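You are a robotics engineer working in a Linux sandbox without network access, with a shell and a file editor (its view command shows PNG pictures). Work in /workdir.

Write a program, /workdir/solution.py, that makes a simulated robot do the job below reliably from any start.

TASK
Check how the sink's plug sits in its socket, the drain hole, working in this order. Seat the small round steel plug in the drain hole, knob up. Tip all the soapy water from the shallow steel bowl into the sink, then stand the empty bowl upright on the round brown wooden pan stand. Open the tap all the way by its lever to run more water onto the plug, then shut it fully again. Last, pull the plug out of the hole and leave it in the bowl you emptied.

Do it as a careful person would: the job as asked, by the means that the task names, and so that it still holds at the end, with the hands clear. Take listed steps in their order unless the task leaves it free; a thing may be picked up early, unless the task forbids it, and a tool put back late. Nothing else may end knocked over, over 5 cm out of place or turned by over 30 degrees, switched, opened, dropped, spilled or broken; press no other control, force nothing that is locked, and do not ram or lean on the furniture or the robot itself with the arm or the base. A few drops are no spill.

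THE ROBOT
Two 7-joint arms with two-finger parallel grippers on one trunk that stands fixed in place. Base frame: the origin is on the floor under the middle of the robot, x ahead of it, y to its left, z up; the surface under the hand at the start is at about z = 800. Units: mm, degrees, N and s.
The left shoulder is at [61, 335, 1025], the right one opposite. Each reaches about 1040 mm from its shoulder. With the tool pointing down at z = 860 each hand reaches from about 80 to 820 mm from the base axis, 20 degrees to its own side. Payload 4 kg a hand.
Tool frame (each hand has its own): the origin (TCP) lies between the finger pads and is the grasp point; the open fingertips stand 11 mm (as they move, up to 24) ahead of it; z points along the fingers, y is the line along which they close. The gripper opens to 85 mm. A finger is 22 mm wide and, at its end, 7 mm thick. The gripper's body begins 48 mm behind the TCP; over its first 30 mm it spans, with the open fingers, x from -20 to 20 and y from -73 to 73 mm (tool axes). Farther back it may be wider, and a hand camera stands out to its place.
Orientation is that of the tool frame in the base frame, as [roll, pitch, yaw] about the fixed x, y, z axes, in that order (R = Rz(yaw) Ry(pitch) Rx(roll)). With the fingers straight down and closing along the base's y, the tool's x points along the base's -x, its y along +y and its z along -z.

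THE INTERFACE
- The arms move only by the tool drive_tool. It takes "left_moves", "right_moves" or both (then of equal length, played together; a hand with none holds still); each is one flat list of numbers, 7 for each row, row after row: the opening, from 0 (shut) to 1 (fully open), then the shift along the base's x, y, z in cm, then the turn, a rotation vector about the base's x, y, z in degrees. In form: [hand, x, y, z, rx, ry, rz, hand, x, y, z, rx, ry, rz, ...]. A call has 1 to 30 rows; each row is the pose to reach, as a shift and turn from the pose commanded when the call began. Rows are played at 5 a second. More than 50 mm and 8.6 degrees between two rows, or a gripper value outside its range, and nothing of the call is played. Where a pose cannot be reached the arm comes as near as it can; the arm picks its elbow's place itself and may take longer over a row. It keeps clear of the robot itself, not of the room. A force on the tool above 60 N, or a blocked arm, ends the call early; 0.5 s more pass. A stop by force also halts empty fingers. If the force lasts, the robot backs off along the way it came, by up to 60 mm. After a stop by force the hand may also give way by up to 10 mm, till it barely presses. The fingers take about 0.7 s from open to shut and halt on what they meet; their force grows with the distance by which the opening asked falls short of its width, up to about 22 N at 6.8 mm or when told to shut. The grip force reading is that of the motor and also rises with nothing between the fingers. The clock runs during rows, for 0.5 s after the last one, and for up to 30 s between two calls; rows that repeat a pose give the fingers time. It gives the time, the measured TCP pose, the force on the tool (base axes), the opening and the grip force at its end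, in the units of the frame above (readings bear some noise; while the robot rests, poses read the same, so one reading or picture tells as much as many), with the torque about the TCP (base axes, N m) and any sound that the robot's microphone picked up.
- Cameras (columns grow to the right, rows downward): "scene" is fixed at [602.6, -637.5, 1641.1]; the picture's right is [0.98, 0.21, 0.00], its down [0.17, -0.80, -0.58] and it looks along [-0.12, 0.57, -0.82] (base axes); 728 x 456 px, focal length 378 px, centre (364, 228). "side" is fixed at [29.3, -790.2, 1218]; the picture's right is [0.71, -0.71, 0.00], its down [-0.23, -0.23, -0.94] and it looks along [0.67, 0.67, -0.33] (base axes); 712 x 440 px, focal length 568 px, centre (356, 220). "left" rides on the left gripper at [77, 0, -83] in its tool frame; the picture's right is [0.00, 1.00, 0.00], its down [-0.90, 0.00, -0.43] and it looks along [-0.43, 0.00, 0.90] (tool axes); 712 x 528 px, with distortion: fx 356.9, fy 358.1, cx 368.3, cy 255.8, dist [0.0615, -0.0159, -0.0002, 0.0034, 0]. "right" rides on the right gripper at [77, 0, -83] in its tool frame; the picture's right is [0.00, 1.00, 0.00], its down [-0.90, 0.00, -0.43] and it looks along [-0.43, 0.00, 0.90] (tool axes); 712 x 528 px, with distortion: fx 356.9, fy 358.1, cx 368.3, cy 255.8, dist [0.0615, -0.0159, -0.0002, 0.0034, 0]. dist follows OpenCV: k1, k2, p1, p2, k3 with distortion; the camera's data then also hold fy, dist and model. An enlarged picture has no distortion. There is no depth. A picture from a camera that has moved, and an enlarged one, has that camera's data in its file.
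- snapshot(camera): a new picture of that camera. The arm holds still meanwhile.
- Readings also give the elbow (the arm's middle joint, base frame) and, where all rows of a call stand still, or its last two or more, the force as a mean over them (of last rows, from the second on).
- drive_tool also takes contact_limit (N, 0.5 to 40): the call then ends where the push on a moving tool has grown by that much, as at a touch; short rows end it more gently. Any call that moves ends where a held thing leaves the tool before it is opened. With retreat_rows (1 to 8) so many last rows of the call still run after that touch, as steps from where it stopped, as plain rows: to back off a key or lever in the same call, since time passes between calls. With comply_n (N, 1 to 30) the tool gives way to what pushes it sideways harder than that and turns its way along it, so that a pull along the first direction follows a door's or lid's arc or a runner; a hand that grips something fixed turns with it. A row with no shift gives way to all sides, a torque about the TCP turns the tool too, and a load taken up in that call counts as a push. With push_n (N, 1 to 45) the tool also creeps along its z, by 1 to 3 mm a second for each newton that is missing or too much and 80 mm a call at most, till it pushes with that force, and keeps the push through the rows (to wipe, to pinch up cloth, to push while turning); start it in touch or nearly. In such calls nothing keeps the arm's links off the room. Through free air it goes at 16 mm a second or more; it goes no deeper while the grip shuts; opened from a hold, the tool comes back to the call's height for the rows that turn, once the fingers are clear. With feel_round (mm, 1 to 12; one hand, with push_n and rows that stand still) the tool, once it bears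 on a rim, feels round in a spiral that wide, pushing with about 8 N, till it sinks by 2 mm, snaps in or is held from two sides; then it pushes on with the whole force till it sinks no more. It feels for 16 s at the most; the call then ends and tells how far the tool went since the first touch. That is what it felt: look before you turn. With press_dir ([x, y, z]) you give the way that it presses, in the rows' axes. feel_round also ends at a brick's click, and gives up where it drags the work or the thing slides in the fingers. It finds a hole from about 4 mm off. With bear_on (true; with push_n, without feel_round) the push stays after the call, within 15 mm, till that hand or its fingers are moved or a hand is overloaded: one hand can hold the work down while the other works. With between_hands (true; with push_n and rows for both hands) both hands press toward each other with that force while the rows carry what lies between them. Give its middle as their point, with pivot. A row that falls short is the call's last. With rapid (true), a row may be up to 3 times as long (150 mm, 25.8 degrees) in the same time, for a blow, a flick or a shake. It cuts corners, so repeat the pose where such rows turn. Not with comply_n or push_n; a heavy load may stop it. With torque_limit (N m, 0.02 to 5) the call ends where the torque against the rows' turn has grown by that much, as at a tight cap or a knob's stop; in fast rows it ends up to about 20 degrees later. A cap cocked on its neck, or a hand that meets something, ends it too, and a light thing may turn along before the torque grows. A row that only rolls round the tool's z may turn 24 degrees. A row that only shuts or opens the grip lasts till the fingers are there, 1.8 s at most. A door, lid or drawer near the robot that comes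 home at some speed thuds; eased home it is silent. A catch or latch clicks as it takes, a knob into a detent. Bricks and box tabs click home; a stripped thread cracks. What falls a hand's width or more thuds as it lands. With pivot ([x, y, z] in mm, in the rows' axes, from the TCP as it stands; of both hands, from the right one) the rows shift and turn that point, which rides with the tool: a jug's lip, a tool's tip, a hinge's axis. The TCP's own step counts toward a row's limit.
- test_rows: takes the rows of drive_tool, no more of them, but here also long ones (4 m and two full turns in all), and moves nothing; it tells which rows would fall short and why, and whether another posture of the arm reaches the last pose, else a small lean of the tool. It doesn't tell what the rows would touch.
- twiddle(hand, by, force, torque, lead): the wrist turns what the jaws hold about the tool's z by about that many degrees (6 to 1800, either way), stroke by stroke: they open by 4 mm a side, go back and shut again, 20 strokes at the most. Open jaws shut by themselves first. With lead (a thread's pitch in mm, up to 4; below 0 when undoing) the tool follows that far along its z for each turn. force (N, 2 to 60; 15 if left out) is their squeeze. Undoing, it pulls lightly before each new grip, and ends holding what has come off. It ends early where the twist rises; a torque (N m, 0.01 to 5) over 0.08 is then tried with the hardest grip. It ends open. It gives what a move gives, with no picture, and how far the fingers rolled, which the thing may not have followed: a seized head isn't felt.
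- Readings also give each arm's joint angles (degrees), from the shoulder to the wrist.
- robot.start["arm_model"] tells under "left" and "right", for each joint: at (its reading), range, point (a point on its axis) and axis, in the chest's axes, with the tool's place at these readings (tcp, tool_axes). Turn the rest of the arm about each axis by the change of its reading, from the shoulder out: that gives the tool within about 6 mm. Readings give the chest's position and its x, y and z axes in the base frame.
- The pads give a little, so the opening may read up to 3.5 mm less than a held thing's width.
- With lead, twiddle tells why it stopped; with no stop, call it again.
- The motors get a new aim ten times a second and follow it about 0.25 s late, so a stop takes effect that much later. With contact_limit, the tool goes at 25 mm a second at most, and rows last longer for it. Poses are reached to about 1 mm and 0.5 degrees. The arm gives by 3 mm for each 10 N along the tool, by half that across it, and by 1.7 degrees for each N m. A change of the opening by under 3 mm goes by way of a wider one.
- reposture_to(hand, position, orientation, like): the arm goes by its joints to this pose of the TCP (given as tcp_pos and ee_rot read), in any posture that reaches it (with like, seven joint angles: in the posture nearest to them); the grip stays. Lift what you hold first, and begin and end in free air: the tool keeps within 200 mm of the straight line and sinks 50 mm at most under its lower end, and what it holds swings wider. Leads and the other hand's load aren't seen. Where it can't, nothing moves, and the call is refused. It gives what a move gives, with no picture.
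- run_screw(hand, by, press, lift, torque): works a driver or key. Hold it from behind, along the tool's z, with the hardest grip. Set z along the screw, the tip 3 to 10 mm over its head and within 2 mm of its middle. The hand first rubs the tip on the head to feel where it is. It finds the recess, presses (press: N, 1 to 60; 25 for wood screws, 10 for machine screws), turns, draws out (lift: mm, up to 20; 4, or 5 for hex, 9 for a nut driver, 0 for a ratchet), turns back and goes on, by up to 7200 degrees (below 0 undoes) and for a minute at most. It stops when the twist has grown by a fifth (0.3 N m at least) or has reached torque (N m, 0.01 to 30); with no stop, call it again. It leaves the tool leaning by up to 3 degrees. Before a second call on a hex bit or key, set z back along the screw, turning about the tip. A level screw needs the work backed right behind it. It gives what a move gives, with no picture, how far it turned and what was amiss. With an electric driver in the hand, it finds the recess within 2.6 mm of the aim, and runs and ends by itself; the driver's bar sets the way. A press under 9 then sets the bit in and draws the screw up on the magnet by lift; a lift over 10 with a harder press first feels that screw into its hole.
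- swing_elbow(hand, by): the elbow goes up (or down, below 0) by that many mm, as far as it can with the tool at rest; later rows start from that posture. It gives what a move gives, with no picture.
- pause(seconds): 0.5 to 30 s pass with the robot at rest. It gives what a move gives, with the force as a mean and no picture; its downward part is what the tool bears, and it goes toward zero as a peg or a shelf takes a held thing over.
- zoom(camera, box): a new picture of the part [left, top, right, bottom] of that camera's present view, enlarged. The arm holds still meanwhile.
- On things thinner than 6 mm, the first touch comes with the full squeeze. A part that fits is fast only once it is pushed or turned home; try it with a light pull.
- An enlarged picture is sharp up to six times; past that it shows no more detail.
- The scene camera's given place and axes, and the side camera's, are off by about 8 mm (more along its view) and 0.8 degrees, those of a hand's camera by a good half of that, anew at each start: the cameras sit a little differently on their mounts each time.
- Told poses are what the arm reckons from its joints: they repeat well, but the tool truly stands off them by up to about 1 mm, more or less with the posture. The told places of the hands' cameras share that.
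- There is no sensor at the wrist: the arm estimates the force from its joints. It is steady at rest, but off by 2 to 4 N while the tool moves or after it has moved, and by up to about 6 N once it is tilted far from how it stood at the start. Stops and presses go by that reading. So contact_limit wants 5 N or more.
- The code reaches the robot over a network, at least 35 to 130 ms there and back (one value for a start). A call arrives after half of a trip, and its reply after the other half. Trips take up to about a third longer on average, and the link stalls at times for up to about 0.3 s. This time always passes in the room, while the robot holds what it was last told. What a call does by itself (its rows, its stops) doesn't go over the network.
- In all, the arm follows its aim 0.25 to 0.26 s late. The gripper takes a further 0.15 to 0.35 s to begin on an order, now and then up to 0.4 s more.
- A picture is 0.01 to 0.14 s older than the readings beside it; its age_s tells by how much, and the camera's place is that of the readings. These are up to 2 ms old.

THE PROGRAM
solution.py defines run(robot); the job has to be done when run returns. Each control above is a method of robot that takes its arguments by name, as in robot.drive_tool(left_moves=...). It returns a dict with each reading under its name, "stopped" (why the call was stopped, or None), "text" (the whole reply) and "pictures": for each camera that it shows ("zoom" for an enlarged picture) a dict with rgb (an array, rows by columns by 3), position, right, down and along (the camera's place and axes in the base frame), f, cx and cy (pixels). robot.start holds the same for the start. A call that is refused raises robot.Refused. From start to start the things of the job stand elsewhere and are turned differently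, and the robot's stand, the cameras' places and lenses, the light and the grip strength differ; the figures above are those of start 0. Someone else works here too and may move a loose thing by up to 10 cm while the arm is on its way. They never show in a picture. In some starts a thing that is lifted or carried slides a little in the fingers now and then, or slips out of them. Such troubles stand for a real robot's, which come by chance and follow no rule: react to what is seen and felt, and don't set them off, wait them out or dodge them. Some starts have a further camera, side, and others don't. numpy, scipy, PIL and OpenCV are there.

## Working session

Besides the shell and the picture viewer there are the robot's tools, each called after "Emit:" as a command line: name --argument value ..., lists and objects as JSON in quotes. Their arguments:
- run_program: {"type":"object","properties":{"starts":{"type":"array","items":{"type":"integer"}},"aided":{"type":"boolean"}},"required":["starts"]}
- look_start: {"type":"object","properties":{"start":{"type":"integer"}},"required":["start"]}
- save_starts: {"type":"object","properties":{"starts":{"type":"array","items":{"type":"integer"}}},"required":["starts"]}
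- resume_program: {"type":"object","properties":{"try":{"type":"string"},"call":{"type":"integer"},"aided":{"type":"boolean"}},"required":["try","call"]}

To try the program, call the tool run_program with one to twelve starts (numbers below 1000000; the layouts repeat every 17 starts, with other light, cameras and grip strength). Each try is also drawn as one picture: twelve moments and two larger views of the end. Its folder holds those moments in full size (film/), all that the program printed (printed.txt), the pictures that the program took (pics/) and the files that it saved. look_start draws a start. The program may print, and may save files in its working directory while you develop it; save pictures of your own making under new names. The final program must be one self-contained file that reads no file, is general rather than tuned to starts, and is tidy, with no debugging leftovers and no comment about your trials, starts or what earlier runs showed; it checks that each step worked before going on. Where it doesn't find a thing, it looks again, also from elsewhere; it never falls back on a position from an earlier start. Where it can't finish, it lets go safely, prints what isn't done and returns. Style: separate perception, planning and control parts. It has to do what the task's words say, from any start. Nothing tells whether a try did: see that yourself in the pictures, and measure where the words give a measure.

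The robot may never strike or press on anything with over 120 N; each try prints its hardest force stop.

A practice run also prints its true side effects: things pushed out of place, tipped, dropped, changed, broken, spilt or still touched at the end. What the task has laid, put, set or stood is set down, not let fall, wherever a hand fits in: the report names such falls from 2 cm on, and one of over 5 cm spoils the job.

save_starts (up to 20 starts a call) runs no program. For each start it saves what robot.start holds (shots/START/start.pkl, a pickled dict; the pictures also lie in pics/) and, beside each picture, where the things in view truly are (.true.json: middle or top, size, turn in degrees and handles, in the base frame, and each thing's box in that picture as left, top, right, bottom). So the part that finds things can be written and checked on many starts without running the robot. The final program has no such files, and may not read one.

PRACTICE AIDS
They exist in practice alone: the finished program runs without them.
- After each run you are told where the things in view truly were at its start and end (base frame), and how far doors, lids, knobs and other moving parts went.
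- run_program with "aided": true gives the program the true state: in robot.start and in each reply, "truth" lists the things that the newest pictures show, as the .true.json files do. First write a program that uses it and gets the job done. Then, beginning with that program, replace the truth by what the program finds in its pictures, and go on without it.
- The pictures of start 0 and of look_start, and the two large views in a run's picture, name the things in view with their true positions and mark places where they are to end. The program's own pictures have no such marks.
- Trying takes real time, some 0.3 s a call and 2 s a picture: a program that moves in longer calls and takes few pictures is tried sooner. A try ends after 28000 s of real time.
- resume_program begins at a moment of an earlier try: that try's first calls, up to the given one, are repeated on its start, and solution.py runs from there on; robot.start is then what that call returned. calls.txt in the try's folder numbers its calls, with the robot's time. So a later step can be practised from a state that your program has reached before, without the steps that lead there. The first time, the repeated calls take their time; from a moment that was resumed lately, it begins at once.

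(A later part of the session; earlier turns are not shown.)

```bash
cd /workdir; cp dev/solution_042.py solution.py; cat src/0_head.py; sed -n 1,260p src/1_see.py
```

```text
"""Sink plug check: seat the plug, tip the bowl out, run the tap, put the plug in the bowl.

Parts: geometry helpers, perception (pictures -> places), planning (places -> poses that
the arms can follow), control (poses -> robot calls) and the job itself.
Lengths are in mm and angles in degrees, in the robot's base frame unless said otherwise.
"""
import copy
from dataclasses import dataclass
from itertools import chain, cycle, product

import cv2
import numpy as np
from scipy.optimize import least_squares
from scipy.spatial.transform import Rotation

# ======================================================================================
# Sizes of the things
# ======================================================================================

COUNTER_Z = 800.0                       # nominal height; the sink survey refines it

# The sink with its tap, in the sink's frame: origin on the drain, x towards the wall.
SINK_DEPTH = 170.0
SINK_RIM = (255.0, 268.0)               # half sizes of the outer edge
BASIN_MIDDLE_X, BASIN_HALF = -34.0, (185.0, 229.0)
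DRAIN_RING_R, DRAIN_FLANGE_R = 28.5, 45.5
LEVER_PIVOT = np.array([205.0, -46.0, 222.0])
LEVER_HANDLE = np.array([205.0, -65.0, 306.0])
LEVER_SPLAY = 3.5                       # the rod leans away from the spout by this angle
LEVER_TRAVEL = 40.0
SPOUT_OUTLET = np.array([15.0, 0.0, 390.0])
SPOUT_ARC_R, SPOUT_ARC_Z = 95.0, 422.0
COUNTER_FRONT_X, BACK_WALL_X, SIDE_WALL_Y = -335.0, 273.0, 487.0
SHELF_CORNER = np.array([80.0, -490.0, 690.0])
NEXT_COUNTER = ((-540.0, 70.0), (-680.0, 330.0))    # beyond each y, things may stand this tall

PLUG_R, PLUG_TOP_R, PLUG_H = 33.5, 27.0, 9.0
KNOB_R, KNOB_Z, KNOB_TOP = 10.0, 22.5, 27.0
HOLE_R, HOLE_Z = 4.8, 7.7               # the hole in the plug's hollow underside
ON_KNOB, SLOPING = 180.0, 139.0         # tilts at which an overturned plug comes to rest
BOWL_R, BOWL_FOOT_R, BOWL_H, BOWL_FLOOR = 82.0, 72.0, 59.0, 4.0
BOWL_FLARE = 8.0
STAND_R, STAND_H = 72.0, 13.0
BOTTLE_R, BOTTLE_H = 46.0, 225.0

HANDS = ("left", "right")
FULL_OPENING = 85.0
UP = np.array([0.0, 0.0, 1.0])


class Trouble(Exception):
    """A step cannot be done or did not work."""


# ======================================================================================
# Geometry helpers
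# ======================================================================================

def turn(x=0.0, y=0.0, z=0.0):
    """Rotation matrix of a rotation vector."""
    return cv2.Rodrigues(np.radians([float(x), float(y), float(z)]))[0]


def turn_between(a, b):
    """Rotation vector that takes orientation a to orientation b."""
    return Rotation.from_matrix(b @ a.T).as_rotvec(degrees=True)


def length(v):
    return float(np.linalg.norm(v))


def flat_distance(a, b):
    return length((np.asarray(a) - b)[:2])


def beyond(places, middle, radius):
    """Which of the places lie outside an upright cylinder."""
    return np.linalg.norm((places - middle)[:, :2], axis=1) > radius


@dataclass(frozen=True, eq=False)
class Pose:
    p: np.ndarray
    R: np.ndarray

    def __matmul__(self, other):
        return Pose(self.to_world(other.p), self.R @ other.R)

    def to_world(self, points):
        return np.asarray(points, float) @ self.R.T + self.p

    def to_local(self, points):
        return (np.asarray(points, float) - self.p) @ self.R

    def shifted(self, shift):
        return Pose(self.p + shift, self.R)

    def raised(self, height):
        return self.shifted(UP * height)

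    def turned(self, rotation, pivot):
        return Pose(pivot + rotation @ (self.p - pivot), rotation @ self.R)

    def towards(self, other, share):
        return Pose(self.p + (other.p - self.p) * share,
                    turn(*(turn_between(self.R, other.R) * share)) @ self.R)


# ======================================================================================
# Perception
# ======================================================================================

def small_pose(numbers):
    """Pose of three shifts and a rotation vector."""
    return Pose(np.array(numbers[:3], float), turn(*numbers[3:6]))


def sink_pose(numbers):
    """The sink's frame from the drain's place and a yaw."""
    return Pose(np.array(numbers[:3], float), turn(z=numbers[3]))


NO_SHIFT = small_pose(np.zeros(6))
CLOSE_VIEW = 520.0                      # from farther off, steel is not told from steel
BOWL_FIT = 0.58                         # how well the bowl's shape has to fit a picture
UNDERSIDE_FIT = 0.6                     # the same for the plug's underside


class View:
    """A picture with its camera. A hand's picture also knows where the fingers hide the room."""

    def __init__(self, picture, mount=NO_SHIFT, tool=None, width=None):
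        rgb = np.asarray(picture["rgb"], np.float32)
        self.told = Pose(np.array(picture["position"], float),
                         np.array([picture[axis] for axis in ("right", "down", "along")], float).T)
        self.camera = self.told @ mount
        self.focal = np.array([picture["f"], picture.get("fy") or picture["f"]], float)
        self.centre = np.array([picture["cx"], picture["cy"]], float)
        self.distortion = np.array(picture.get("dist", np.zeros(5)), float)
        self.size = np.array(rgb.shape[1::-1])
        floor = 0.1 * float(np.mean(rgb)) + 3.0
        self.bright = np.log(cv2.GaussianBlur(rgb.mean(axis=2), (0, 0), 0.8) + floor)
        smooth = np.log(cv2.GaussianBlur(rgb, (0, 0), 2.0) + floor)
        self.warm = 3.0 * (smooth[..., 0] - 0.5 * (smooth[..., 1] + smooth[..., 2]))
        gx, gy = (cv2.Sobel(self.bright, cv2.CV_32F, *order) / 8.0 for order in ((1, 0), (0, 1)))
        self.lines = np.dstack([gx * gx - gy * gy, 2.0 * gx * gy]) / (gx * gx + gy * gy + 0.02 ** 2)[..., None]
        self.tool, self.clear = tool, np.ones(rgb.shape[:2], np.uint8)
        if tool is not None:
            self._hide_fingers(width)

    def _hide(self, corners):
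        cv2.fillConvexPoly(self.clear, cv2.convexHull(self.pixels(corners).astype(np.int32)), 0)

    def _hide_fingers(self, width):
        inner, tip = width / 2.0 - 2.0, 26.0 - 13.0 * (width / 85.0) ** 2
        pad = [(x, y, z) for x in (-13, 13) for y in (inner, inner + 12) for z in (tip, tip - 40)]
        link = [(x, y, tip - 36) for x in (-14, 14) for y in (inner, inner + 18)]
        link += [(x, y, -60) for x in (-21, 19) for y in (min(inner, 12), inner / 3.5 + 64)]
        for side in (-1, 1):
            for corners in (pad, link):
                self._hide(self.tool.to_world(np.array(corners) * [1, side, 1]))

    def mounted(self, error):
        """This view, with the error in its camera's mounting taken out."""
        view = copy.copy(self)
        view.camera = self.told @ error
        return view

    def without(self, corners):
        """This view, leaving out what lies behind the hull of these points."""
        view = copy.copy(self)
        view.clear = self.clear.copy()
        view._hide(corners)
        return view

    def unmasked(self):
        view = copy.copy(self)
        view.clear = np.ones_like(self.clear)
        return view

    def pixels(self, points):
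        local = self.camera.to_local(points)
        depth = np.maximum(local[..., 2], 1.0)
        x, y = np.clip(local[..., 0] / depth, -1.6, 1.6), np.clip(local[..., 1] / depth, -1.6, 1.6)
        k1, k2, p1, p2, k3 = self.distortion
        r2 = np.minimum(x * x + y * y, 2.0)
        radial = 1.0 + r2 * (k1 + r2 * (k2 + r2 * k3))
        bent = np.stack([x * radial + 2 * p1 * x * y + p2 * (r2 + 2 * x * x),
                         y * radial + 2 * p2 * x * y + p1 * (r2 + 2 * y * y)], axis=-1)
        return np.where(local[..., 2:] > 1.0, bent * self.focal + self.centre, -1.0)

    @staticmethod
    def sample(layer, pixels):
        table = pixels.astype(np.float32).reshape(-1, pixels.shape[-2], 2)
        return cv2.remap(layer, table, None, cv2.INTER_LINEAR).reshape(pixels.shape[:-1])

    def shows(self, pixels):
        inside = np.all((pixels >= 2.0) & (pixels <= self.size - 3.0), axis=-1)
        return inside & (self.sample(self.clear, pixels) > 0)

    def values(self, layer, points):
        """A layer's values at those of the points that are in view."""
        pixels = self.pixels(points)
        return self.sample(layer, pixels)[self.shows(pixels)]


@dataclass(frozen=True)
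class Outline:
    """Points on a thing's edge, each with the edge's direction and that towards its brighter side.

    The layer says what makes the edge: a step in "bright" or "warm", or "lines" of either sign.
    """
    points: np.ndarray
    along: np.ndarray
    inward: np.ndarray
    layer: str = "bright"

    def at(self, pose):
        return Outline(pose.to_world(self.points), self.along @ pose.R.T, self.inward @ pose.R.T, self.layer)


def circle(radius, z, count, bright_inside=True, layer="bright"):
    angles = np.linspace(0.0, 2.0 * np.pi, count, endpoint=False)
    outward = np.c_[np.cos(angles), np.sin(angles), np.zeros(count)]
    return Outline(radius * outward + UP * z, np.cross(UP, outward), -outward if bright_inside else outward, layer)


def straight_edges(edges, layer="bright"):
    """An outline of edges given as start, end, direction towards the bright side, number of points."""
    rows = [[point, np.subtract(end, start) / length(np.subtract(end, start)), inward]
            for start, end, inward, count in edges for point in np.linspace(start, end, count)]
    return Outline(*np.array(rows, float).transpose(1, 0, 2), layer)


def rim_outline():
    (x, y), z, corner = SINK_RIM, SINK_DEPTH + 1.0, 22.0
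    return straight_edges([([-x, corner - y, z], [-x, y - corner, z], [1, 0, 0], 40),
                           ([corner - x, y, z], [x - corner, y, z], [0, -1, 0], 40),
                           ([corner - x, -y, z], [x - corner, -y, z], [0, 1, 0], 40)])


def fingers_outline():
    """The tips of the fully open fingers, in the tool frame."""
    y = FULL_OPENING / 2.0
    return straight_edges([edge for s in (-1, 1) for edge in (
        ([7.0, s * y, 10.5], [-8.0, s * y, 10.5], [0, 0, 1], 10),
        ([10.0, s * (y + 2), 8.5], [10.0, s * (y + 5), 8.5], [0, 0, 1], 6),
        ([-11.0, s * y, 6.0], [-11.0, s * y, -17.0], [-1, 0, 0], 10))])


FINGERS_OUTLINE = fingers_outline()
RIM_OUTLINE = rim_outline()
DRAIN_OUTLINE = circle(DRAIN_RING_R, 0.0, 36, bright_inside=False)
FLANGE_OUTLINE = circle(DRAIN_FLANGE_R, 0.0, 60, bright_inside=False)
BOWL_OUTLINE = circle(BOWL_R + 0.5, BOWL_H, 90, layer="lines")

# A shape is the outlines by which a thing is known.
PLUG_TOP_SHAPE = (circle(KNOB_R + 1.0, KNOB_Z, 24, layer="lines"), circle(PLUG_TOP_R, PLUG_H, 36, layer="lines"))
PLUG_SHAPE = (PLUG_TOP_SHAPE[0], circle(PLUG_R, PLUG_H / 2.0, 48, layer="lines"))
PLUG_ON_DARK_SHAPE = (*PLUG_SHAPE, circle(PLUG_R, PLUG_H / 2.0, 48))
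UNDERSIDE_SHAPE = (circle(PLUG_R, 1.0, 48, layer="lines"), circle(HOLE_R, HOLE_Z, 16, bright_inside=False))
HOLE_SHAPE = (circle(HOLE_R, KNOB_TOP - HOLE_Z, 16, bright_inside=False),)
BOWL_SHAPE = (BOWL_OUTLINE, circle(BOWL_R + 0.5, BOWL_H, 45))
STAND_SHAPE = (circle(STAND_R, STAND_H / 2.0, 72, layer="warm"),)
STREAM_SHAPE = (straight_edges([([0.0, 0.0, 50.0], [0.0, 0.0, 330.0], [1, 0, 0], 60)], layer="lines"),)


def edge_votes(view, outline, shifts, blur):
    """For each shift of an outline: how many of its points lie on an edge, and how many are in view.

    The edge may be off by about the blur (mm).
    """
    if outline.layer == "lines":
        distance = np.min(np.linalg.norm(shifts + outline.points.mean(axis=0) - view.camera.p, axis=1))
        spread = max(0.45 * blur * view.focal[0] / distance, 0.6)
        field = cv2.GaussianBlur(view.lines * view.clear[..., None], (0, 0), spread)
        field /= np.linalg.norm(field, axis=2, keepdims=True) + 0.06
    votes, seen = [], []
    for part in np.array_split(shifts, len(shifts) // 4000 + 1):
        points = outline.points + part[:, None]
        inside, outside = (view.pixels(points + sign * blur * outline.inward) for sign in (1, -1))
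        visible = view.shows(inside) & view.shows(outside)
        if outline.layer == "lines":
            middle, (dx, dy) = (inside + outside) / 2.0, np.moveaxis(inside - outside, -1, 0)
            vote = (view.sample(field[..., 0], middle) * (dx * dx - dy * dy)
                    + view.sample(field[..., 1], middle) * 2.0 * dx * dy) / (dx * dx + dy * dy + 1e-9)
            vote = vote * np.abs(vote)
        else:
            layer = getattr(view, outline.layer)
            step = view.sample(layer, inside) - view.sample(layer, outside)
            vote = step / (np.abs(step) + 0.15)
        votes.append(np.sum(visible * vote, axis=1))
        seen.append(visible.sum(axis=1))
    return np.concatenate(votes), np.concatenate(seen)


def trace_edges(view, outline, reach):
    """Look for the edge within reach (mm) of each point. Gives the points in view, and of
    these the edge's pixel, the direction across the edge and whether there is one."""
    middle = view.pixels(outline.points)
    along = view.pixels(outline.points + outline.along) - middle
    inward = view.pixels(outline.points + outline.inward) - middle
    across = along[:, ::-1] * [1, -1] / (np.linalg.norm(along, axis=1, keepdims=True) + 1e-9)
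    scale = np.sum(across * inward, axis=1)
    across *= np.sign(scale)[:, None]
    span = np.maximum(np.abs(scale) * reach, 2.5)
    steps = np.linspace(-1.0, 1.0, 41) * span[:, None]
    line = middle[:, None] + steps[..., None] * across[:, None]
    slope = view.sample(view.bright, line + across[:, None]) - view.sample(view.bright, line - across[:, None])
    if outline.layer == "lines":
        slope = np.abs(slope)
    visible = view.shows(line).all(axis=1)
    best = np.argmax(slope, axis=1)
    rows = np.arange(len(best))
    found = (best > 0) & (best < 40) & (slope[rows, best] > 0.03)
    return visible, line[rows, best], across, found


def fit_outlines(scene_of, guess, spread, reaches, start=None):
    """Fit numbers so that outlines lie on the pictures' edges.

    scene_of turns the numbers into (view, outline) pairs; spread is how far each number may
    be from its guess. Gives the numbers, and for each pair the points on an edge and in view.
    """
    guess, spread = np.array(guess, float), np.array(spread, float)
    numbers = guess if start is None else start
    for reach in reaches:
        traces = [trace_edges(view, outline, reach) for view, outline in scene_of(numbers)]

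        def gaps(trial):
            return [np.sum((view.pixels(outline.points) - edge) * across, axis=1)[visible & found]
                    for (view, outline), (visible, edge, across, found) in zip(scene_of(trial), traces)]

        def misfit(trial):
            gap, softness = np.concatenate(gaps(trial)), max(0.25 * reach, 0.7)
            return np.r_[np.sign(gap) * softness * np.sqrt(np.log1p((gap / softness) ** 2)),
                         2.0 * (trial - guess) / spread]

        numbers = least_squares(misfit, numbers, x_scale=spread, max_nfev=15).x
    return numbers, [(int(np.sum(np.abs(gap) < 2.0)), int(trace[0].sum())) for gap, trace in zip(gaps(numbers), traces)]


def grid(xs, ys, z):
    return np.array([[x, y, z] for x in xs for y in ys], float)


def search(views, shape, shifts, blur, least_seen):
    """How well a shape fits at each shift, 0 to 1, over all the views.

    Points that are hidden count against it once less than the share least_seen is in view.
    """
    votes, seen = np.sum([edge_votes(view, outline, shifts, blur) for view in views for outline in shape], axis=0)
    return votes / np.maximum(seen, least_seen * sum(len(outline.points) for outline in shape))


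def rough_sink(views):
    """The drain's place to about a centimetre, or None."""
    xs, ys = np.arange(400.0, 900.0, 4.0), np.arange(-240.0, 240.0, 4.0)
    shifts = grid(xs, ys, COUNTER_Z - SINK_DEPTH)
    rim = search(views, [RIM_OUTLINE], shifts, 10.0, 0.5 * len(views))
    drain = np.mean([cv2.dilate(search([view], [DRAIN_OUTLINE], shifts, 4.5, 1.0).reshape(len(xs), -1),
                                np.ones((5, 5))).ravel() for view in views], axis=0)
    best = np.argmax(rim + drain)
    return shifts[best] if rim[best] > 0.5 and drain[best] > 0.3 else None
```

```bash
cd /workdir; sed -n 260,520p src/1_see.py
```

```text
def survey_sink(views, finger_views, rough):
    """The sink's frame and the mounting error of each hand's camera; None if the pictures disagree.

    views are (hand, view) pairs; finger_views are such pairs with the open fingers before the basin.
    """
    def mounts_of(numbers):
        return {hand: small_pose(numbers[4 + 6 * k:]) for k, hand in enumerate(HANDS)}

    def scene_of(numbers, fingers=()):
        sink, mounts = sink_pose(numbers), mounts_of(numbers)
        outlines = RIM_OUTLINE.at(sink), DRAIN_OUTLINE.at(sink)
        return ([(view.mounted(mounts[hand]), outline) for hand, view in views for outline in outlines]
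                + [(view.mounted(mounts[hand]), FINGERS_OUTLINE.at(view.tool)) for hand, view in fingers])

    guess = np.r_[rough, np.zeros(13)]
    spread = [20.0, 20.0, 4.0, 2.0] + [4.0, 4.0, 8.0, 0.5, 0.5, 0.5] * 2
    fingers = [(hand, view.unmasked()) for hand, view in finger_views]
    numbers, _ = fit_outlines(scene_of, guess, spread, (16.0, 9.0, 5.0))
    numbers, support = fit_outlines(lambda trial: scene_of(trial, fingers), guess, spread, (5.0, 3.0, 2.0), numbers)
    on_edge, seen = np.sum(support, axis=0)
    return (sink_pose(numbers), mounts_of(numbers)) if on_edge > 0.65 * seen else None


def in_basin(sink, places, margin=0.0):
    from_middle = np.abs(sink.to_local(places)[..., :2] - [BASIN_MIDDLE_X, 0.0])
    return np.all(from_middle < np.array(BASIN_HALF) - margin, axis=-1)


def counter_places(sink, step):
    """Places on the counter around the basin."""
    places = sink.to_world(grid(np.arange(COUNTER_FRONT_X, BACK_WALL_X, step),
                                np.arange(-640.0, SIDE_WALL_Y, step), SINK_DEPTH))
    return places[~in_basin(sink, places)]


def basin_places(sink, step, radius):
    """Places on the basin's floor for a thing of this radius."""
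    places = places_around(sink.p, 240.0, step)
    return places[in_basin(sink, places, radius + 4.0)]


def places_around(middle, reach, step):
    offsets = np.arange(-reach, reach + 0.1, step)
    return middle + grid(offsets, offsets, 0.0)


def find_round(view, shape, places, step, least_fit, least_seen=0.5):
    """The foot of a round thing that stands level at one of these places, or None."""
    fits = search([view], shape, places, step, least_seen)
    best, best_fit = None, least_fit
    for _ in range(4):
        rough = places[np.argmax(fits)]
        fits = np.where(np.linalg.norm(places - rough, axis=1) < 4.0 * step, -1.0, fits)
        near = places_around(rough, 1.5 * step, 0.15 * step)
        fine = search([view], shape, near, 0.45 * step, least_seen)
        if fine.max() > best_fit:
            weight = np.maximum(fine - fine.max() + 0.04, 0.0)
            best, best_fit = weight @ near / weight.sum(), fine.max()
    return best


def plug_on_counter(view, sink, bowl, bottle):
    """The plug's foot on the dark counter or on the sink's rim, or None.

    The tap's base and, from above, the bottle's cap look much like it; their places are left out.
    """
    places = counter_places(sink, 4.0)
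    places = places[beyond(places, sink.to_world(LEVER_PIVOT * [1, 0, 1]), 50.0)]
    if bowl is not None:
        places = places[beyond(places, bowl, BOWL_R)]
    if bottle is not None:
        cap_share = min(BOTTLE_H / (view.camera.p[2] - bottle[2]), 1.0)
        places = places[beyond(places + cap_share * (view.camera.p - places), bottle, BOTTLE_R)]
    on_steel = np.all(np.abs(sink.to_local(places)[:, :2]) < np.array(SINK_RIM) + PLUG_R, axis=1)
    plug = find_round(view, PLUG_ON_DARK_SHAPE, places, 4.0, 0.56)
    return find_round(view, PLUG_SHAPE, places[on_steel], 4.0, 0.53) if plug is None else plug


def bare_ring(view, sink):
    """The points of the drain's black ring that show, and their share; None if the drain is hidden."""
    ring = circle(DRAIN_RING_R - 5.0, 0.0, 36).at(sink).points
    ring = ring[view.shows(view.pixels(ring))]
    floor = view.values(view.bright, circle(DRAIN_FLANGE_R + 10.0, 0.0, 36).at(sink).points)
    if len(ring) < 24 or len(floor) < 12:
        return None
    dark = np.median(floor) - view.values(view.bright, ring) > 0.68
    return ring[dark], float(dark.mean())


def drain_state(view, sink):
    """The drain is open if a good part of its black ring shows; else it is covered, or hidden from this view."""
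    bare = bare_ring(view, sink)
    return "hidden" if bare is None else "open" if bare[1] > 0.3 else "covered"


def plug_in_basin(view, sink):
    """The plug's foot on the basin's floor, or None. It cannot lie where the drain's ring shows."""
    places, bare = basin_places(sink, 3.0, PLUG_R), bare_ring(view, sink)
    if bare is None:
        places = places[beyond(places, sink.p, 30.0)]
    else:
        places = places[np.sum(np.linalg.norm(places[:, None] - bare[0], axis=2) < PLUG_R - 4.0, axis=1) < 4]
    return find_round(view, PLUG_SHAPE, places, 3.0, 0.5)


def plug_in_bowl(view, bowl):
    return find_round(view, PLUG_SHAPE, places_around(bowl + UP * BOWL_FLOOR, 39.0, 3.0), 3.0, 0.48)


def plug_on_drain(view, sink):
    """The plug's foot if it lies on or by the drain, dry or under water; else None."""
    if drain_state(view, sink) != "covered":
        return None
    return find_round(view, PLUG_TOP_SHAPE, places_around(sink.p, 30.0, 2.0), 2.0, 0.42)


def is_close(view, place):
    return length(view.camera.p - place) < CLOSE_VIEW


def plug_anywhere(view, sink, bowl, bottle):
    """The plug's foot on the counter or, as far as this view is close enough, on steel; else None."""
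    plug = None
    if is_close(view, sink.p):
        plug = plug_on_drain(view, sink)
        plug = plug_in_basin(view, sink) if plug is None else plug
    if plug is None and bowl is not None and length(view.camera.p - bowl) < CLOSE_VIEW - 150.0:
        plug = plug_in_bowl(view, bowl)
    return plug_on_counter(view, sink, bowl, bottle) if plug is None else plug


@dataclass(frozen=True, eq=False)
class OverturnedPlug:
    """A plug that lies underside up on a place: level on its knob, or sloping up towards a heading."""
    place: np.ndarray
    heading: float
    tilt: float

    @property
    def shape(self):
        pose = Pose(self.place + UP * KNOB_TOP, turn(z=self.heading) @ turn(y=self.tilt))
        return [outline.at(pose) for outline in UNDERSIDE_SHAPE]


def fit_underside(view, hole, heading, tilt):
    """The overturned plug that best fits the edges around a hole, from this first guess, and how well (0 to 1)."""
    def plug_of(numbers):
        return OverturnedPlug(np.r_[numbers[:2], hole[2]], numbers[2], tilt)

    middle = hole - HOLE_Z * np.sin(np.radians(tilt)) * turn(z=heading)[:, 0]
    numbers, support = fit_outlines(lambda trial: [(view, outline) for outline in plug_of(trial).shape],
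                                    [*middle[:2], heading], [3.0, 3.0, 20.0], (4.0, 2.5, 1.5))
    plug, (on_edge, seen) = plug_of(numbers), np.sum(support, axis=0)
    votes = [search([view], [outline], np.zeros((1, 3)), 1.4, 0.6)[0] for outline in plug.shape]
    return plug, (on_edge / max(seen, 40) + sum(votes)) / 3.0


def overturned_plug(view, sink, bowl):
    """The plug if it lies overturned in the basin, on the counter or in the bowl; else None."""
    places = [basin_places(sink, 3.0, 20.0), counter_places(sink, 3.0)]
    if bowl is not None:
        places[1:] = places[1][beyond(places[1], bowl, BOWL_R)], places_around(bowl + UP * BOWL_FLOOR, 45.0, 3.0)
    places = np.vstack(places)
    if drain_state(view, sink) == "open":
        view = view.without(circle(DRAIN_RING_R + 4.0, 0.0, 24).at(sink).points)
    holes = search([view], HOLE_SHAPE, places, 3.0, 0.75)
    holes[np.linalg.norm(places - view.camera.p, axis=1) > CLOSE_VIEW] = -1.0
    guesses, fits = [(0.0, ON_KNOB), *((heading, SLOPING) for heading in np.arange(0.0, 360.0, 40.0))], []
    for _ in range(4):
        hole = places[np.argmax(holes)]
        holes[~beyond(places, hole, 15.0)] = -1.0
        fits += [fit_underside(view, hole, *guess) for guess in guesses]
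    plug, fit = max(fits, key=lambda entry: entry[1])
    return plug if fit > UNDERSIDE_FIT else None


def drain_middle(view, sink):
    """The middle of the drain's flange as this view has it."""
    flat, [(on_edge, seen)] = fit_outlines(
        lambda xy: [(view, FLANGE_OUTLINE.at(small_pose([*xy, sink.p[2], 0.0, 0.0, 0.0])))],
        sink.p[:2], [3.0, 3.0], (4.0, 2.5, 1.5))
    return np.r_[flat, sink.p[2]] if on_edge > max(0.6 * seen, 20) else sink.p


def bowl_places(sink, stand):
    """Where the bowl may stand: on the counter, on the stand or in the basin."""
    places = counter_places(sink, 5.0)
    if stand is not None:
        places[~beyond(places, stand, STAND_R), 2] += STAND_H
    return np.vstack([places, basin_places(sink, 5.0, BOWL_FOOT_R)])


def bowl_at(view, places):
    return find_round(view, BOWL_SHAPE, places, 5.0, BOWL_FIT)


def bowl_leaning_on(view, stand):
    """For a bowl with one side on the stand, the place on the counter under its rim's middle; else None."""
    best, best_fit = None, 0.0
    for distance, heading in product((85.0, 105.0, 130.0), np.arange(0.0, 360.0, 30.0)):
        away, slope = turn(z=heading)[:, 0], STAND_H / distance
        lean = NO_SHIFT.turned(turn(*np.degrees(slope * np.cross(UP, away))), UP * BOWL_H).raised(slope * BOWL_FOOT_R)
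        shape = [outline.at(lean) for outline in BOWL_SHAPE]
        bowl = find_round(view, shape, places_around(stand + distance * away, 25.0, 5.0), 5.0, BOWL_FIT)
        fit = 0.0 if bowl is None else search([view], shape, bowl[None], 2.0, 0.5)[0]
        if fit > best_fit:
            best, best_fit = bowl, fit
    return best


def bowl_anywhere(view, sink, stand):
    """The bowl's foot, or None. One that leans on the stand can pass for a level one a little aside."""
    bowl = bowl_at(view, bowl_places(sink, stand))
    may_lean = stand is not None and (bowl is None or -14.0 < flat_distance(bowl, stand) - STAND_R < BOWL_FOOT_R)
    leaning = bowl_leaning_on(view, stand) if may_lean else None
    return bowl if leaning is None else leaning


def stand_at(view, places, least_seen=0.5):
    """The stand's foot: a disc that is somewhat warmer in colour, all over, than the counter around it."""
    stand = find_round(view, STAND_SHAPE, places, 5.0, 0.48, least_seen)
    if stand is None:
        return None
    top = view.values(view.warm, np.vstack([circle(r, STAND_H, 40).points for r in (30.0, 48.0, 62.0)]) + stand)
    around = view.values(view.warm, circle(STAND_R + 14.0, 0.0, 60).points + stand)
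    if min(len(top), len(around)) < 10:
        return None
    warmth = top - np.median(around)
    return stand if np.mean((warmth > 0.12) & (warmth < 1.1)) > 0.75 else None


def stand_beside_bowl(view, sink, bowl):
    """The stand's foot if part of it shows beside the bowl; None if the bowl covers it."""
    covered = np.vstack([circle(BOWL_R + 4.0, BOWL_H, 24).points, circle(BOWL_FOOT_R + 4.0, 0.0, 24).points]) + bowl
    places = counter_places(sink, 5.0)
    return stand_at(view.without(covered), places[~beyond(places, bowl, 160.0)], least_seen=0.25)


def bottle_on_counter(view, sink):
    """The foot of the red bottle, the one tall thing by the sink, or None.

    Seen from above, it covers the counter from its foot outwards.
    """
    places = counter_places(sink, 5.0)
    pixels = view.pixels(places[:, None])
    red = places[(view.shows(pixels) & (view.sample(view.warm, pixels) > 2.8))[:, 0]]
    if len(red) < 40:
        return None
    away = (red - view.camera.p) * [1, 1, 0]
    ranges = np.linalg.norm(away, axis=1)
    front = ranges < np.sort(ranges)[10] + 20.0
    return red[front].mean(axis=0) + 20.0 * away[front].mean(axis=0) / ranges[front].mean()


def stream_fit(view, sink):
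    """How clearly a stream of water runs down from the spout, 0 to 1."""
    places = places_around(sink.to_world(SPOUT_OUTLET * [1, 1, 0]), 9.0, 1.5)
    return float(search([view], STREAM_SHAPE, places, 2.5, 0.4).max())
```

```bash
cd /workdir; cat src/2_plan.py src/3_control.py
```

```text
# ======================================================================================
# Planning
# ======================================================================================

KNOB_IN_TOOL = np.array([-4.0, 0.0, 16.0])      # where the knob lies between the pads
PLUG_LEAN = 36.0
BOWL_LEAN = 30.0                        # puts the pads' diagonal upright on the bowl's wall
LEVER_LEAN = 52.0
RIGHTING_LEAN = 60.0                    # the most that the basin's length allows
POUR_TILT = 100.0
POUR_PLACES = (-55.0, -40.0, -20.0, -70.0)     # along the basin's edge
CARRY_HEIGHT = 25.0                     # things are carried low, so that a slip does no harm
STAND_CLEARANCE = 45.0                  # leaves room for a bowl that has slid down in the fingers
LIFT_HEIGHT = 16.0
BOWL_LIFT = 14.0                        # from much higher, a full bowl that slides down sloshes over
SAFE_MARGIN = 5.0                       # a way with less room than this is not chosen
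SWING_MARGIN = 15.0                     # the same for moves by the joints
AMPLE_MARGIN = 30.0                     # more room than this is no better
GOOD_ENOUGH = 52.0                      # a rating at which the search for a better way ends
SWIVELS = (0.0, 30.0, -30.0, 60.0, -60.0)
ELBOW_SLACK = 20.0                      # the robot picks the elbow's place itself, about this near to the model's
STRAIGHT_WRIST = 18.0                   # with the wrist bent less than this, the elbow strays farther
UPRIGHT_ARM = 4.0                       # with the upper arm this near to upright, the shoulder's angles are a toss-up
START_LIFTS = (0.0, 80.0, -60.0, 160.0)     # a way then begins higher or lower

# The hand as spheres in the tool frame: x, y, z, radius.
HAND_SPHERES = np.array(
    [[0, 0, z, 39] for z in (-105, -140, -175, -210, -245)]
    + [[0, 0, -309, 58], [0, 0, -70, 24], [84, 0, -96, 19], [55, 0, -113, 12], [-38, 0, -100, 27]]
    + [[x, s * y, z, r] for s in (-1, 1)
       for x, y, z, r in ((60, 27, -149, 23), (0, 50, -64, 20), (0, 40, -28, 16), (0, 26, 2, 13))],
    float)
# For each sphere of the upper arm, the forearm and the hand: how much it goes along with the elbow.
ELBOW_SHARE = np.r_[np.linspace(0.0, 1.0, 8)[1:], np.linspace(1.0, 0.0, 7)[1:], np.zeros(len(HAND_SPHERES))]


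def hand_axes(heading, lean):
    """Fingers leaning from straight down towards a heading, the camera on the upper side."""
    return turn(z=heading) @ turn(y=-lean) @ np.diag([1.0, -1.0, -1.0])


def bearing(v):
    return float(np.degrees(np.arctan2(v[1], v[0])))


def knob_grip(plug_foot, heading):
    axes = hand_axes(heading, PLUG_LEAN)
    return Pose(plug_foot + UP * KNOB_Z - axes @ KNOB_IN_TOOL, axes)


def plug_way(plug_foot, heading, slant):
    """The way down to the knob: far, near, just above, there. A slant way ducks under the spout."""
    grip, back = knob_grip(plug_foot, heading), -slant * turn(z=heading)[:, 0]
    return [grip.shifted(85.0 * back + 205.0 * UP), grip.shifted(35.0 * back + 70.0 * UP), grip.raised(25.0), grip]


def disc_grip(place, heading, lean):
    """The tool across the rim of a tilted plug that rests on a place."""
    return Pose(place + UP * KNOB_TOP, hand_axes(heading, lean))


def turnover_way(sink, side, start, end):
    """Tool poses that move the plug from one grip to another: far, just above, there, lifted, across, above, there."""
    if in_basin(sink, start.p):
        far, lifted = Pose(sink.to_world([-90.0, side * 110.0, 210.0]), start.R), start.raised(CARRY_HEIGHT)
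    else:
        far, lifted = start.raised(200.0), start.raised(BOWL_H + STAND_H + CARRY_HEIGHT)
    across = Pose(np.r_[end.p[:2], lifted.p[2]], end.R)
    return [far, start.raised(45.0), start, lifted, across, end.raised(LIFT_HEIGHT), end]


def righting_grips(sink, side, plug):
    """Pairs of grips that bring a sloping plug so near to upright that it tips on to its foot.

    The hand takes it from its high side, camera down, and lets go lying along the basin, camera up.
    """
    if plug.tilt == SLOPING:
        for lean, x, heading in product((-30.0, -20.0), (-50.0, 20.0), (85.0, 95.0)):
            yield (disc_grip(plug.place, plug.heading, lean),
                   disc_grip(sink.to_world([x, -side * 145.0, 0.0]), -side * heading, RIGHTING_LEAN))


def laying_grips(sink, side, plug):
    """Pairs of grips that lay an overturned plug in free room, sloping, its high side towards either arm."""
    place = sink.to_world([-90.0, side * 50.0, 0.0])
    for skew, lean, sign in product((0.0, 25.0, -25.0), (0.0, 18.0, 36.0, -15.0, -30.0, 48.0), (1.0, -1.0)):
        facing = 90.0 - 90.0 * sign     # the hand faces the plug's high side, or its low side
        heading = plug.heading + facing + skew if plug.tilt == SLOPING else -side * (60.0 + 1.5 * skew)
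        off_high_side = facing + skew if plug.tilt == SLOPING else facing
        end_lean = np.clip(10.0, *sorted(lean + sign * (plug.tilt - tilt) for tilt in (125.0, 148.0)))
        for high_side in (side * 70.0, -side * 75.0):
            yield disc_grip(plug.place, heading, lean), disc_grip(place, high_side + off_high_side, end_lean)


def rim_grip(side, sag=0.0):
    """The tool in the frame of a bowl: origin in the rim's middle, x the way it will pour.

    A lifted bowl sags in the fingers; the hand makes up for that.
    """
    return Pose(np.array([-2.0, -side * (BOWL_R - 6.0), -22.0]),
                turn(x=side * (BOWL_FLARE + sag)) @ hand_axes(0.0, BOWL_LEAN))


def bowl_grip(bowl_foot, heading, side, sag=0.0):
    return bowl_frame(bowl_foot + UP * BOWL_H, heading) @ rim_grip(side, sag)


def bowl_way(bowl_foot, heading, side, slant):
    """The way down to the bowl's wall: far, near, just above, there. A slant way ducks under the spout."""
    grip, back = bowl_grip(bowl_foot, heading, side), -slant * turn(z=heading)[:, 0]
    return [grip.shifted(100.0 * back + 195.0 * UP), grip.shifted(30.0 * back + 100.0 * UP), grip.raised(60.0), grip]


def bowl_frame(rim_middle, heading):
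    return Pose(np.asarray(rim_middle, float), turn(z=heading))


def bowl_under(tool, side, sag):
    """The foot of the bowl that the tool holds."""
    return tool.to_world(rim_grip(side, sag).to_local(-UP * BOWL_H))


def low_lift(foot, stand):
    """How high over the counter the full bowl is held at a place: just clear of it, and of the stand."""
    gap = flat_distance(foot, stand) - BOWL_FOOT_R - STAND_R
    return BOWL_LIFT + STAND_H * float(np.clip((35.0 - gap) / 25.0, 0.0, 1.0))


def low_way(start, goal, stand, side, sag):
    """Tool poses that carry the full bowl to a goal, rising only where the stand is in its way."""
    poses = subdivide(start, [goal], 14.0, 8.0)
    feet = [bowl_under(pose, side, sag) for pose in poses]
    return [pose.raised(stand[2] + low_lift(foot, stand) - foot[2]) for pose, foot in zip(poses, feet)]


def pour_way(sink, stand, side, x, sag):
    """Tool poses that tip the bowl over the basin's edge, at x along it.

    As long as it is full the bowl stays low over the counter, where it has not far to fall.
    """
    edge = np.array([x, side * BASIN_HALF[1], SINK_DEPTH])
    place = edge + [0.0, side * 25.0, 0.0]
    level = bowl_frame(place + UP * (low_lift(sink.to_world(place), stand) + BOWL_H), -90.0 * side)
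    return [sink @ level.turned(turn(x=side * POUR_TILT * share), edge).shifted(
        share * np.array([0.0, -side * 25.0, 20.0])) @ rim_grip(side, sag) for share in np.linspace(0.0, 1.0, 7)]


def way_out_of_basin(sink, side, foot):
    """Places for the bowl's foot that lead from the basin's floor to above its edge, clear of the spout."""
    return [foot + UP * 40.0] + [sink.to_world([-80.0, side * 110.0, z]) for z in (40.0, SINK_DEPTH + CARRY_HEIGHT)]


def past_the_spout(sink, side, start):
    """Tool poses that lead round the front of the spout to this side of the basin."""
    _, y, z = sink.to_local(start.p)
    return [Pose(sink.to_world([-120.0, across, max(z, SINK_DEPTH + 60.0)]), start.R) for across in (y, side * 150.0)]


def way_into_bowl(start, bowl_foot, heading):
    """Tool poses that take the held plug over the bowl's rim: beside it, above its middle, on its floor."""
    grip = knob_grip(bowl_foot + UP * BOWL_FLOOR, heading)
    above = grip.raised(BOWL_H + CARRY_HEIGHT)
    away = (start.p - above.p) * [1, 1, 0]
    if length(away) > BOWL_R:
        away *= (BOWL_R + PLUG_R + 20.0) / length(away)
    return [above.shifted(away), above, grip]


def bowl_place(sink, stand):
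    """Where the bowl's foot goes on the stand: in the middle, unless the rim would meet the wall."""
    place = sink.to_local(stand) + UP * STAND_H
    place[0] = min(place[0], BACK_WALL_X - BOWL_R - 5.0)
    return sink.to_world(place)


def lever_grip(sink, heading, angle):
    """The tool holding the lever's rod when the lever is opened by this angle."""
    axes = turn(x=LEVER_SPLAY) @ hand_axes(heading, LEVER_LEAN)
    shut = Pose(LEVER_HANDLE - 6.0 * axes[:, 2], axes)
    return sink @ shut.turned(turn(y=-angle), LEVER_PIVOT)


def camera_over(place, height, heading, lean=25.0):
    """The tool pose whose camera looks at a place from this height."""
    axes = hand_axes(heading, lean)
    sight = axes @ np.array([-0.43, 0.0, 0.90])
    camera = np.asarray(place, float) + sight * height / sight[2]
    return Pose(camera - axes @ np.array([77.0, 0.0, -83.0]), axes)


def subdivide(start, waypoints, step, angle):
    """Poses along straight lines through the waypoints, at most step and angle apart."""
    poses = []
    for goal in waypoints:
        count = int(np.ceil(max(length(goal.p - start.p) / step,
                                length(turn_between(start.R, goal.R)) / angle, 1e-6)))
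        poses += [start.towards(goal, k / count) for k in range(1, count + 1)]
        start = goal
    return poses


class Kinematics:
    """An arm's joints, from the model that the robot gives."""

    REACH_UNIT = 300.0                  # mm that weigh as much as a radian
    LIMIT_ZONE = 16.0                   # this near to a joint's limit, the robot moves the others instead
    UPPER_ARM_TILT, UPPER_ARM_ROLL, ELBOW, WRIST_BEND = 1, 2, 3, 5

    def __init__(self, start, hand):
        model = start["arm_model"][hand]
        chest = Pose(np.array(start["chest position"], float), np.array(start["chest axes"], float).T)
        self.home = np.array(model["at"], float)
        self.low, self.high = np.array(model["range"], float).T
        self.points = chest.to_world(model["point"])
        axes = np.array(model["axis"], float) @ chest.R.T
        self.axes = axes / np.linalg.norm(axes, axis=1, keepdims=True)
        self.tool = chest @ Pose(np.array(model["tcp"], float), np.array(model["tool_axes"], float).T)
        self.shoulder = self.points[1]

    def forward(self, joints):
        """The tool's pose, with a point on each joint's axis and the axes."""
        R, p, points, axes = np.eye(3), np.zeros(3), [], []
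        for point, axis, angle in zip(self.points, self.axes, joints - self.home):
            points.append(R @ point + p)
            axes.append(R @ axis)
            step = turn(*(axis * angle))
            p, R = p + R @ (point - step @ point), R @ step
        return Pose(p, R) @ self.tool, np.array(points), np.array(axes)

    def solve(self, joints, goal, rounds, fixed=None):
        """Joints for a pose by least motion, as the robot picks them; None if out of reach."""
        for _ in range(rounds):
            tool, points, axes = self.forward(joints)
            error = np.r_[(goal.p - tool.p) / self.REACH_UNIT, np.radians(turn_between(tool.R, goal.R))]
            if length(error) < 2e-3:
                return joints
            jacobian = np.vstack([np.cross(axes, tool.p - points).T / self.REACH_UNIT, axes.T])
            ease = np.where(np.arange(len(joints)) == fixed, 0.0, 1.0)
            change = self._least_motion(jacobian, ease, error)
            tight = np.where(change > 0.0, self.high - joints, joints - self.low) < self.LIMIT_ZONE
            if tight.any():
                change = self._least_motion(jacobian, np.where(tight, 0.03, 1.0) * ease, error)
            joints = np.clip(joints + change * min(1.0, 20.0 / (np.abs(change).max() + 1e-9)), self.low, self.high)
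        return None

    @staticmethod
    def _least_motion(jacobian, ease, error):
        eased = jacobian * ease
        return np.degrees(eased.T @ np.linalg.solve(eased @ jacobian.T + 1e-4 * np.eye(6), error))

    def follow(self, joints, poses):
        """The postures along a row of close poses; None if one is out of reach."""
        postures = []
        for pose in poses:
            joints = self.solve(joints, pose, 6)
            if joints is None:
                return None
            postures.append(joints)
        return postures

    def posture(self, goal, swivel):
        """Joints for a pose with the elbow up and swung aside by this roll of the upper arm."""
        for roll in (0.0, 110.0, -110.0):
            seed = np.array([0.8 * swivel, 25.0, swivel, 95.0, 0.0, 55.0, roll])
            joints = self.solve(seed, goal, 25, fixed=self.UPPER_ARM_ROLL)
            if joints is not None:
                return joints
        return None

    def joint_room(self, joints):
        """Degrees to the nearest joint limit or the stretched elbow."""
        return min(np.min(joints - self.low), np.min(self.high - joints), joints[self.ELBOW] - 15.0)

    def spheres(self, joints):
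        tool, points, _ = self.forward(joints)
        shoulder, elbow, wrist = points[1], points[self.ELBOW], points[self.WRIST_BEND]
        return np.vstack([np.c_[np.linspace(shoulder, elbow, 8)[1:], np.linspace(54.0, 72.0, 7)],
                          np.c_[np.linspace(elbow, wrist, 7)[1:], np.linspace(64.0, 50.0, 6)],
                          np.c_[tool.to_world(HAND_SPHERES[:, :3]), HAND_SPHERES[:, 3]]])


class Room:
    """What an arm must keep clear of: counter, basin, walls, shelf, tap and loose things."""

    def __init__(self, sink):
        self.sink = sink
        self.loose = {}
        arc = np.linspace(0.0, np.pi, 21)
        column_x = LEVER_PIVOT[0]
        self.tap = np.vstack([
            [[column_x, 0.0, z, 24.0] for z in np.arange(SINK_DEPTH, 265.0, 15.0)],
            [[column_x, 0.0, z, 13.0] for z in np.arange(270.0, SPOUT_ARC_Z, 15.0)],
            [[column_x + SPOUT_ARC_R * (np.cos(a) - 1), 0.0, SPOUT_ARC_Z + SPOUT_ARC_R * np.sin(a), 13.0]
             for a in arc],
            [[SPOUT_OUTLET[0], 0.0, z, 14.0] for z in np.arange(SPOUT_OUTLET[2], SPOUT_ARC_Z, 12.0)]])

    def put(self, name, foot, radius, height, hollow=False):
        """Note an upright round thing that stands in the way."""
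        self.loose[name] = (np.asarray(foot, float), radius, height, hollow)

    def remove(self, name):
        self.loose.pop(name, None)

    def clearances(self, spheres, other_arm, ignore=()):
        """The gap between each sphere and the nearest obstacle."""
        centres, radii = spheres[:, :3], spheres[:, 3]
        local = self.sink.to_local(centres)
        x, y, z = local.T
        corner = 50.0
        outside = np.abs(np.c_[x - BASIN_MIDDLE_X, y]) - (np.array(BASIN_HALF) - 10.0 - corner)
        to_basin_wall = corner - np.linalg.norm(np.maximum(outside, 0.0), axis=1) - np.minimum(outside.max(axis=1), 0.0)
        beside = np.maximum(np.maximum(to_basin_wall, COUNTER_FRONT_X - x), 0.0)
        above = z - SINK_DEPTH
        gaps = [np.where(beside > 0, np.hypot(beside, np.maximum(above, 0.0)), above), z,
                BACK_WALL_X - x, SIDE_WALL_Y - y,
                np.linalg.norm(np.maximum((local - SHELF_CORNER) * [-1, 1, -1], 0.0), axis=1),
                *(np.hypot(np.maximum(y - edge, 0.0), np.maximum(above - tall, 0.0)) for edge, tall in NEXT_COUNTER),
                self._to_spheres(local, self.tap), self._to_spheres(centres, other_arm) - 20.0]
        for name, (foot, radius, height, hollow) in self.loose.items():
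            if name not in ignore:
                out = np.linalg.norm((centres - foot)[:, :2], axis=1) - radius
                out = np.abs(out) if hollow else np.maximum(out, 0.0)
                gaps.append(np.hypot(out, np.maximum(centres[:, 2] - foot[2] - height, 0.0)))
        return np.min(gaps, axis=0) - radii

    @staticmethod
    def _to_spheres(points, spheres):
        return np.min(np.linalg.norm(points[:, None] - spheres[:, :3], axis=2) - spheres[:, 3], axis=1)


class Planner:
    """Rehearses an arm's ways on its model, and picks the one with the most room."""

    def __init__(self, arms, room):
        self.arms, self.room = arms, room
        self.last_start, self.bad_starts = None, []

    def note_dead_end(self):
        """The way that was last set out on did not work out; others are preferred from now on."""
        if self.last_start is not None:
            self.bad_starts.append(self.last_start)

    def rate(self, arm, waypoints, ignore=(), swing=None, least=SAFE_MARGIN):
        """How much room a way has, around the arm and in its joints; -inf if it is unsafe.

        It begins where the arm is. With swing, the arm gets to the first waypoint by moving its
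        joints straight to these angles.
        """
        model, swung, start = arm.model, [], arm.pose
        if swing is not None:
            swung, start, waypoints = list(np.linspace(arm.joints, swing, 20)), waypoints[0], waypoints[1:]
        led = model.follow(arm.joints if swing is None else swing, [start, *subdivide(start, waypoints, 30.0, 7.0)])
        if led is None:
            return -np.inf
        straightness = np.maximum(1.0 - np.abs(np.array(led)[1:, model.WRIST_BEND]) / STRAIGHT_WRIST, 0.0)
        straying = ELBOW_SLACK + np.minimum(12.0 * np.cumsum(np.r_[0.0, straightness]), 35.0)
        slack = np.outer(np.r_[np.zeros(len(swung)), straying], ELBOW_SHARE)

        other = next(a for a in self.arms.values() if a is not arm)
        obstacle = other.model.spheres(other.joints)
        gaps = np.array([self.room.clearances(model.spheres(q), obstacle, () if k < len(swung) else ignore)
                         for k, q in enumerate(swung + led)])
        joint_room = np.array([2.0 * model.joint_room(q) for q in swung + led])
        margins = np.minimum(np.min(gaps - slack, axis=1), joint_room)
        needed = np.r_[np.full(len(swung), SWING_MARGIN), np.full(len(led), least)]
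        if np.any(margins < np.minimum(needed, margins[0] - 1.0)):
            return -np.inf
        comfort = np.minimum(np.min(gaps - 2.0 * slack, axis=1), np.minimum(joint_room, AMPLE_MARGIN))
        return float(comfort[1:].min() + comfort.mean() - 15.0 * straightness.max(initial=0.0))

    def is_clear(self, arm, waypoints, ignore=()):
        return np.isfinite(self.rate(arm, waypoints, ignore, least=0.0))

    def choose(self, arm, options, way_of, ignore=()):
        """The option whose way, from where the tool is, has the most room. Earlier ones are preferred."""
        return self._best([(0.5 * rank, option) for rank, option in enumerate(options)],
                          lambda option: self.rate(arm, way_of(option), ignore))

    def choose_with_posture(self, arm, options, way_of, ignore=()):
        """Likewise, with the pose and the joint angles in which to begin the way."""
        starts = {}

        def rate(choice):
            first, *rest = way_of(choice[0])
            for lift in START_LIFTS if rest else START_LIFTS[:1]:
                start = first.raised(lift)
                joints = arm.model.posture(start, choice[1])
                if joints is None:
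                    return -np.inf
                if abs(joints[arm.model.UPPER_ARM_TILT]) >= UPRIGHT_ARM:
                    break
            starts[choice] = start, joints
            dead_ends = sum(np.abs(joints - bad).max() < 10.0 for bad in self.bad_starts)
            return self.rate(arm, [start, *rest], ignore, joints) - 20.0 * dead_ends

        choice = self._best([(0.5 * rank + abs(swivel) / 20.0, (option, swivel))
                             for rank, option in enumerate(options) for swivel in SWIVELS], rate)
        self.last_start = starts[choice][1]
        return choice[0], *starts[choice]

    @staticmethod
    def _best(priced_options, rate):
        best, best_score = None, -np.inf
        for price, option in sorted(priced_options, key=lambda entry: entry[0]):
            if best_score >= GOOD_ENOUGH - price:
                break
            score = rate(option) - price
            if score > best_score:
                best, best_score = option, score
        if best is None:
            raise Trouble("the arm has no safe way there")
        return best


def headings_near(heading, spread=135.0, step=15.0):
    offsets = sorted(np.arange(-spread, spread + 1.0, step), key=abs)
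    return [heading + offset for offset in offsets]


# ======================================================================================
# Control
# ======================================================================================

ROWS_PER_SECOND, MAX_ROWS = 5, 30
JOINT_SPEED = 42.0                      # faster than this, the robot swings the elbow as it likes
SWING_STEP = 28.0                       # longer moves by the joints do not keep to a straight course


class Link:
    """The robot, with its latest readings."""

    def __init__(self, robot):
        self.robot = robot
        self.readings = dict(robot.start)

    def call(self, tool, **arguments):
        try:
            reply = getattr(self.robot, tool)(**arguments)
        except self.robot.Refused as refusal:
            raise Trouble(f"{tool} was refused: {refusal}") from refusal
        self.readings.update(reply)
        return reply


class Arm:
    """Smooth moves, guarded moves, the grip and the camera of one arm."""

    def __init__(self, link, hand):
        self.link, self.hand = link, hand
        self.side = 1.0 if hand == "left" else -1.0
        self.model = Kinematics(link.robot.start, hand)
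        self.opening = min(self.width, FULL_OPENING)
        self.mount = NO_SHIFT

    def _read(self, name):
        return np.array(self.link.readings[f"{self.hand}_{name}"], float)

    @property
    def pose(self):
        return Pose(self._read("tcp_pos"),
                    Rotation.from_euler("xyz", self._read("ee_rot"), degrees=True).as_matrix())

    @property
    def joints(self):
        return self._read("joint angles")

    @property
    def width(self):
        return float(self._read("grip_width"))

    def look(self):
        picture = self.link.call("snapshot", camera=self.hand)["pictures"][self.hand]
        return View(picture, self.mount, self.pose, self.width)

    def weigh(self, seconds=1.0):
        """The downward force on the resting tool."""
        self.link.call("pause", seconds=seconds)
        return -float(self._read("wrist_force")[2])

    def play(self, poses, **options):
        """One row for each pose. Returns why the robot stopped early, or None."""
        for first in range(0, len(poses), MAX_ROWS):
            start, rows = self.pose, []
            for pose in poses[first:first + MAX_ROWS]:
                rows += [self.opening / FULL_OPENING, *((pose.p - start.p) / 10.0), *turn_between(start.R, pose.R)]
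            reply = self.link.call("drive_tool", **{f"{self.hand}_moves": [float(v) for v in rows]}, **options)
            if reply["stopped"]:
                return reply["stopped"]
        return None

    def glide(self, waypoints, speed, turn_rate):
        """Move through waypoints, easing in and out. Returns why it stopped early, or None."""
        poses = [self.pose, *subdivide(self.pose, waypoints, 15.0, 3.5)]
        spans = np.array([max(length(b.p - a.p) / speed, length(turn_between(a.R, b.R)) / turn_rate, 1e-3)
                          for a, b in zip(poses, poses[1:])])
        postures = self.model.follow(self.joints, poses)
        if postures is not None:
            spans = np.maximum(spans, np.abs(np.diff(postures, axis=0)).max(axis=1) / JOINT_SPEED)
        marks = np.r_[0.0, np.cumsum(spans)]
        count = max(2, int(np.ceil(marks[-1] * ROWS_PER_SECOND * np.pi / 2.0)))
        legs = int(np.ceil(count / (MAX_ROWS - 1)))
        eased = (1.0 - np.cos(np.linspace(0.0, np.pi, int(np.ceil(count / legs)) + 1)[1:])) / 2.0
        for leg in range(legs):
            rows = []
            for moment in marks[-1] * (leg + eased) / legs:
                k = min(int(np.searchsorted(marks, moment)), len(spans)) - 1
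                rows.append(poses[k].towards(poses[k + 1], (moment - marks[k]) / spans[k]))
            stopped = self.play(rows + rows[-1:])
            if stopped:
                return stopped
        return None

    def press(self, waypoints, force):
        """Creep through waypoints until something pushes back. True if it was stopped."""
        return self.play(subdivide(self.pose, waypoints, 3.5, 2.0), contact_limit=force) is not None

    def grip(self, opening):
        self.opening = opening
        self.play([self.pose])

    def swing(self, pose, joints):
        """Go to a pose along a straight course of the joints. Returns why it stopped early, or None."""
        count = int(np.ceil(max(np.abs(joints - self.joints).max(), 1.0) / SWING_STEP))
        postures = np.linspace(self.joints, joints, count + 1)[1:]
        for posture, goal in zip(postures, [self.model.forward(q)[0] for q in postures[:-1]] + [pose]):
            angles = Rotation.from_matrix(goal.R).as_euler("xyz", degrees=True)
            stopped = self.link.call("reposture_to", hand=self.hand, position=goal.p.tolist(),
                                     orientation=angles.tolist(), like=posture.tolist())["stopped"]
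            if stopped:
                return stopped
        return None
```

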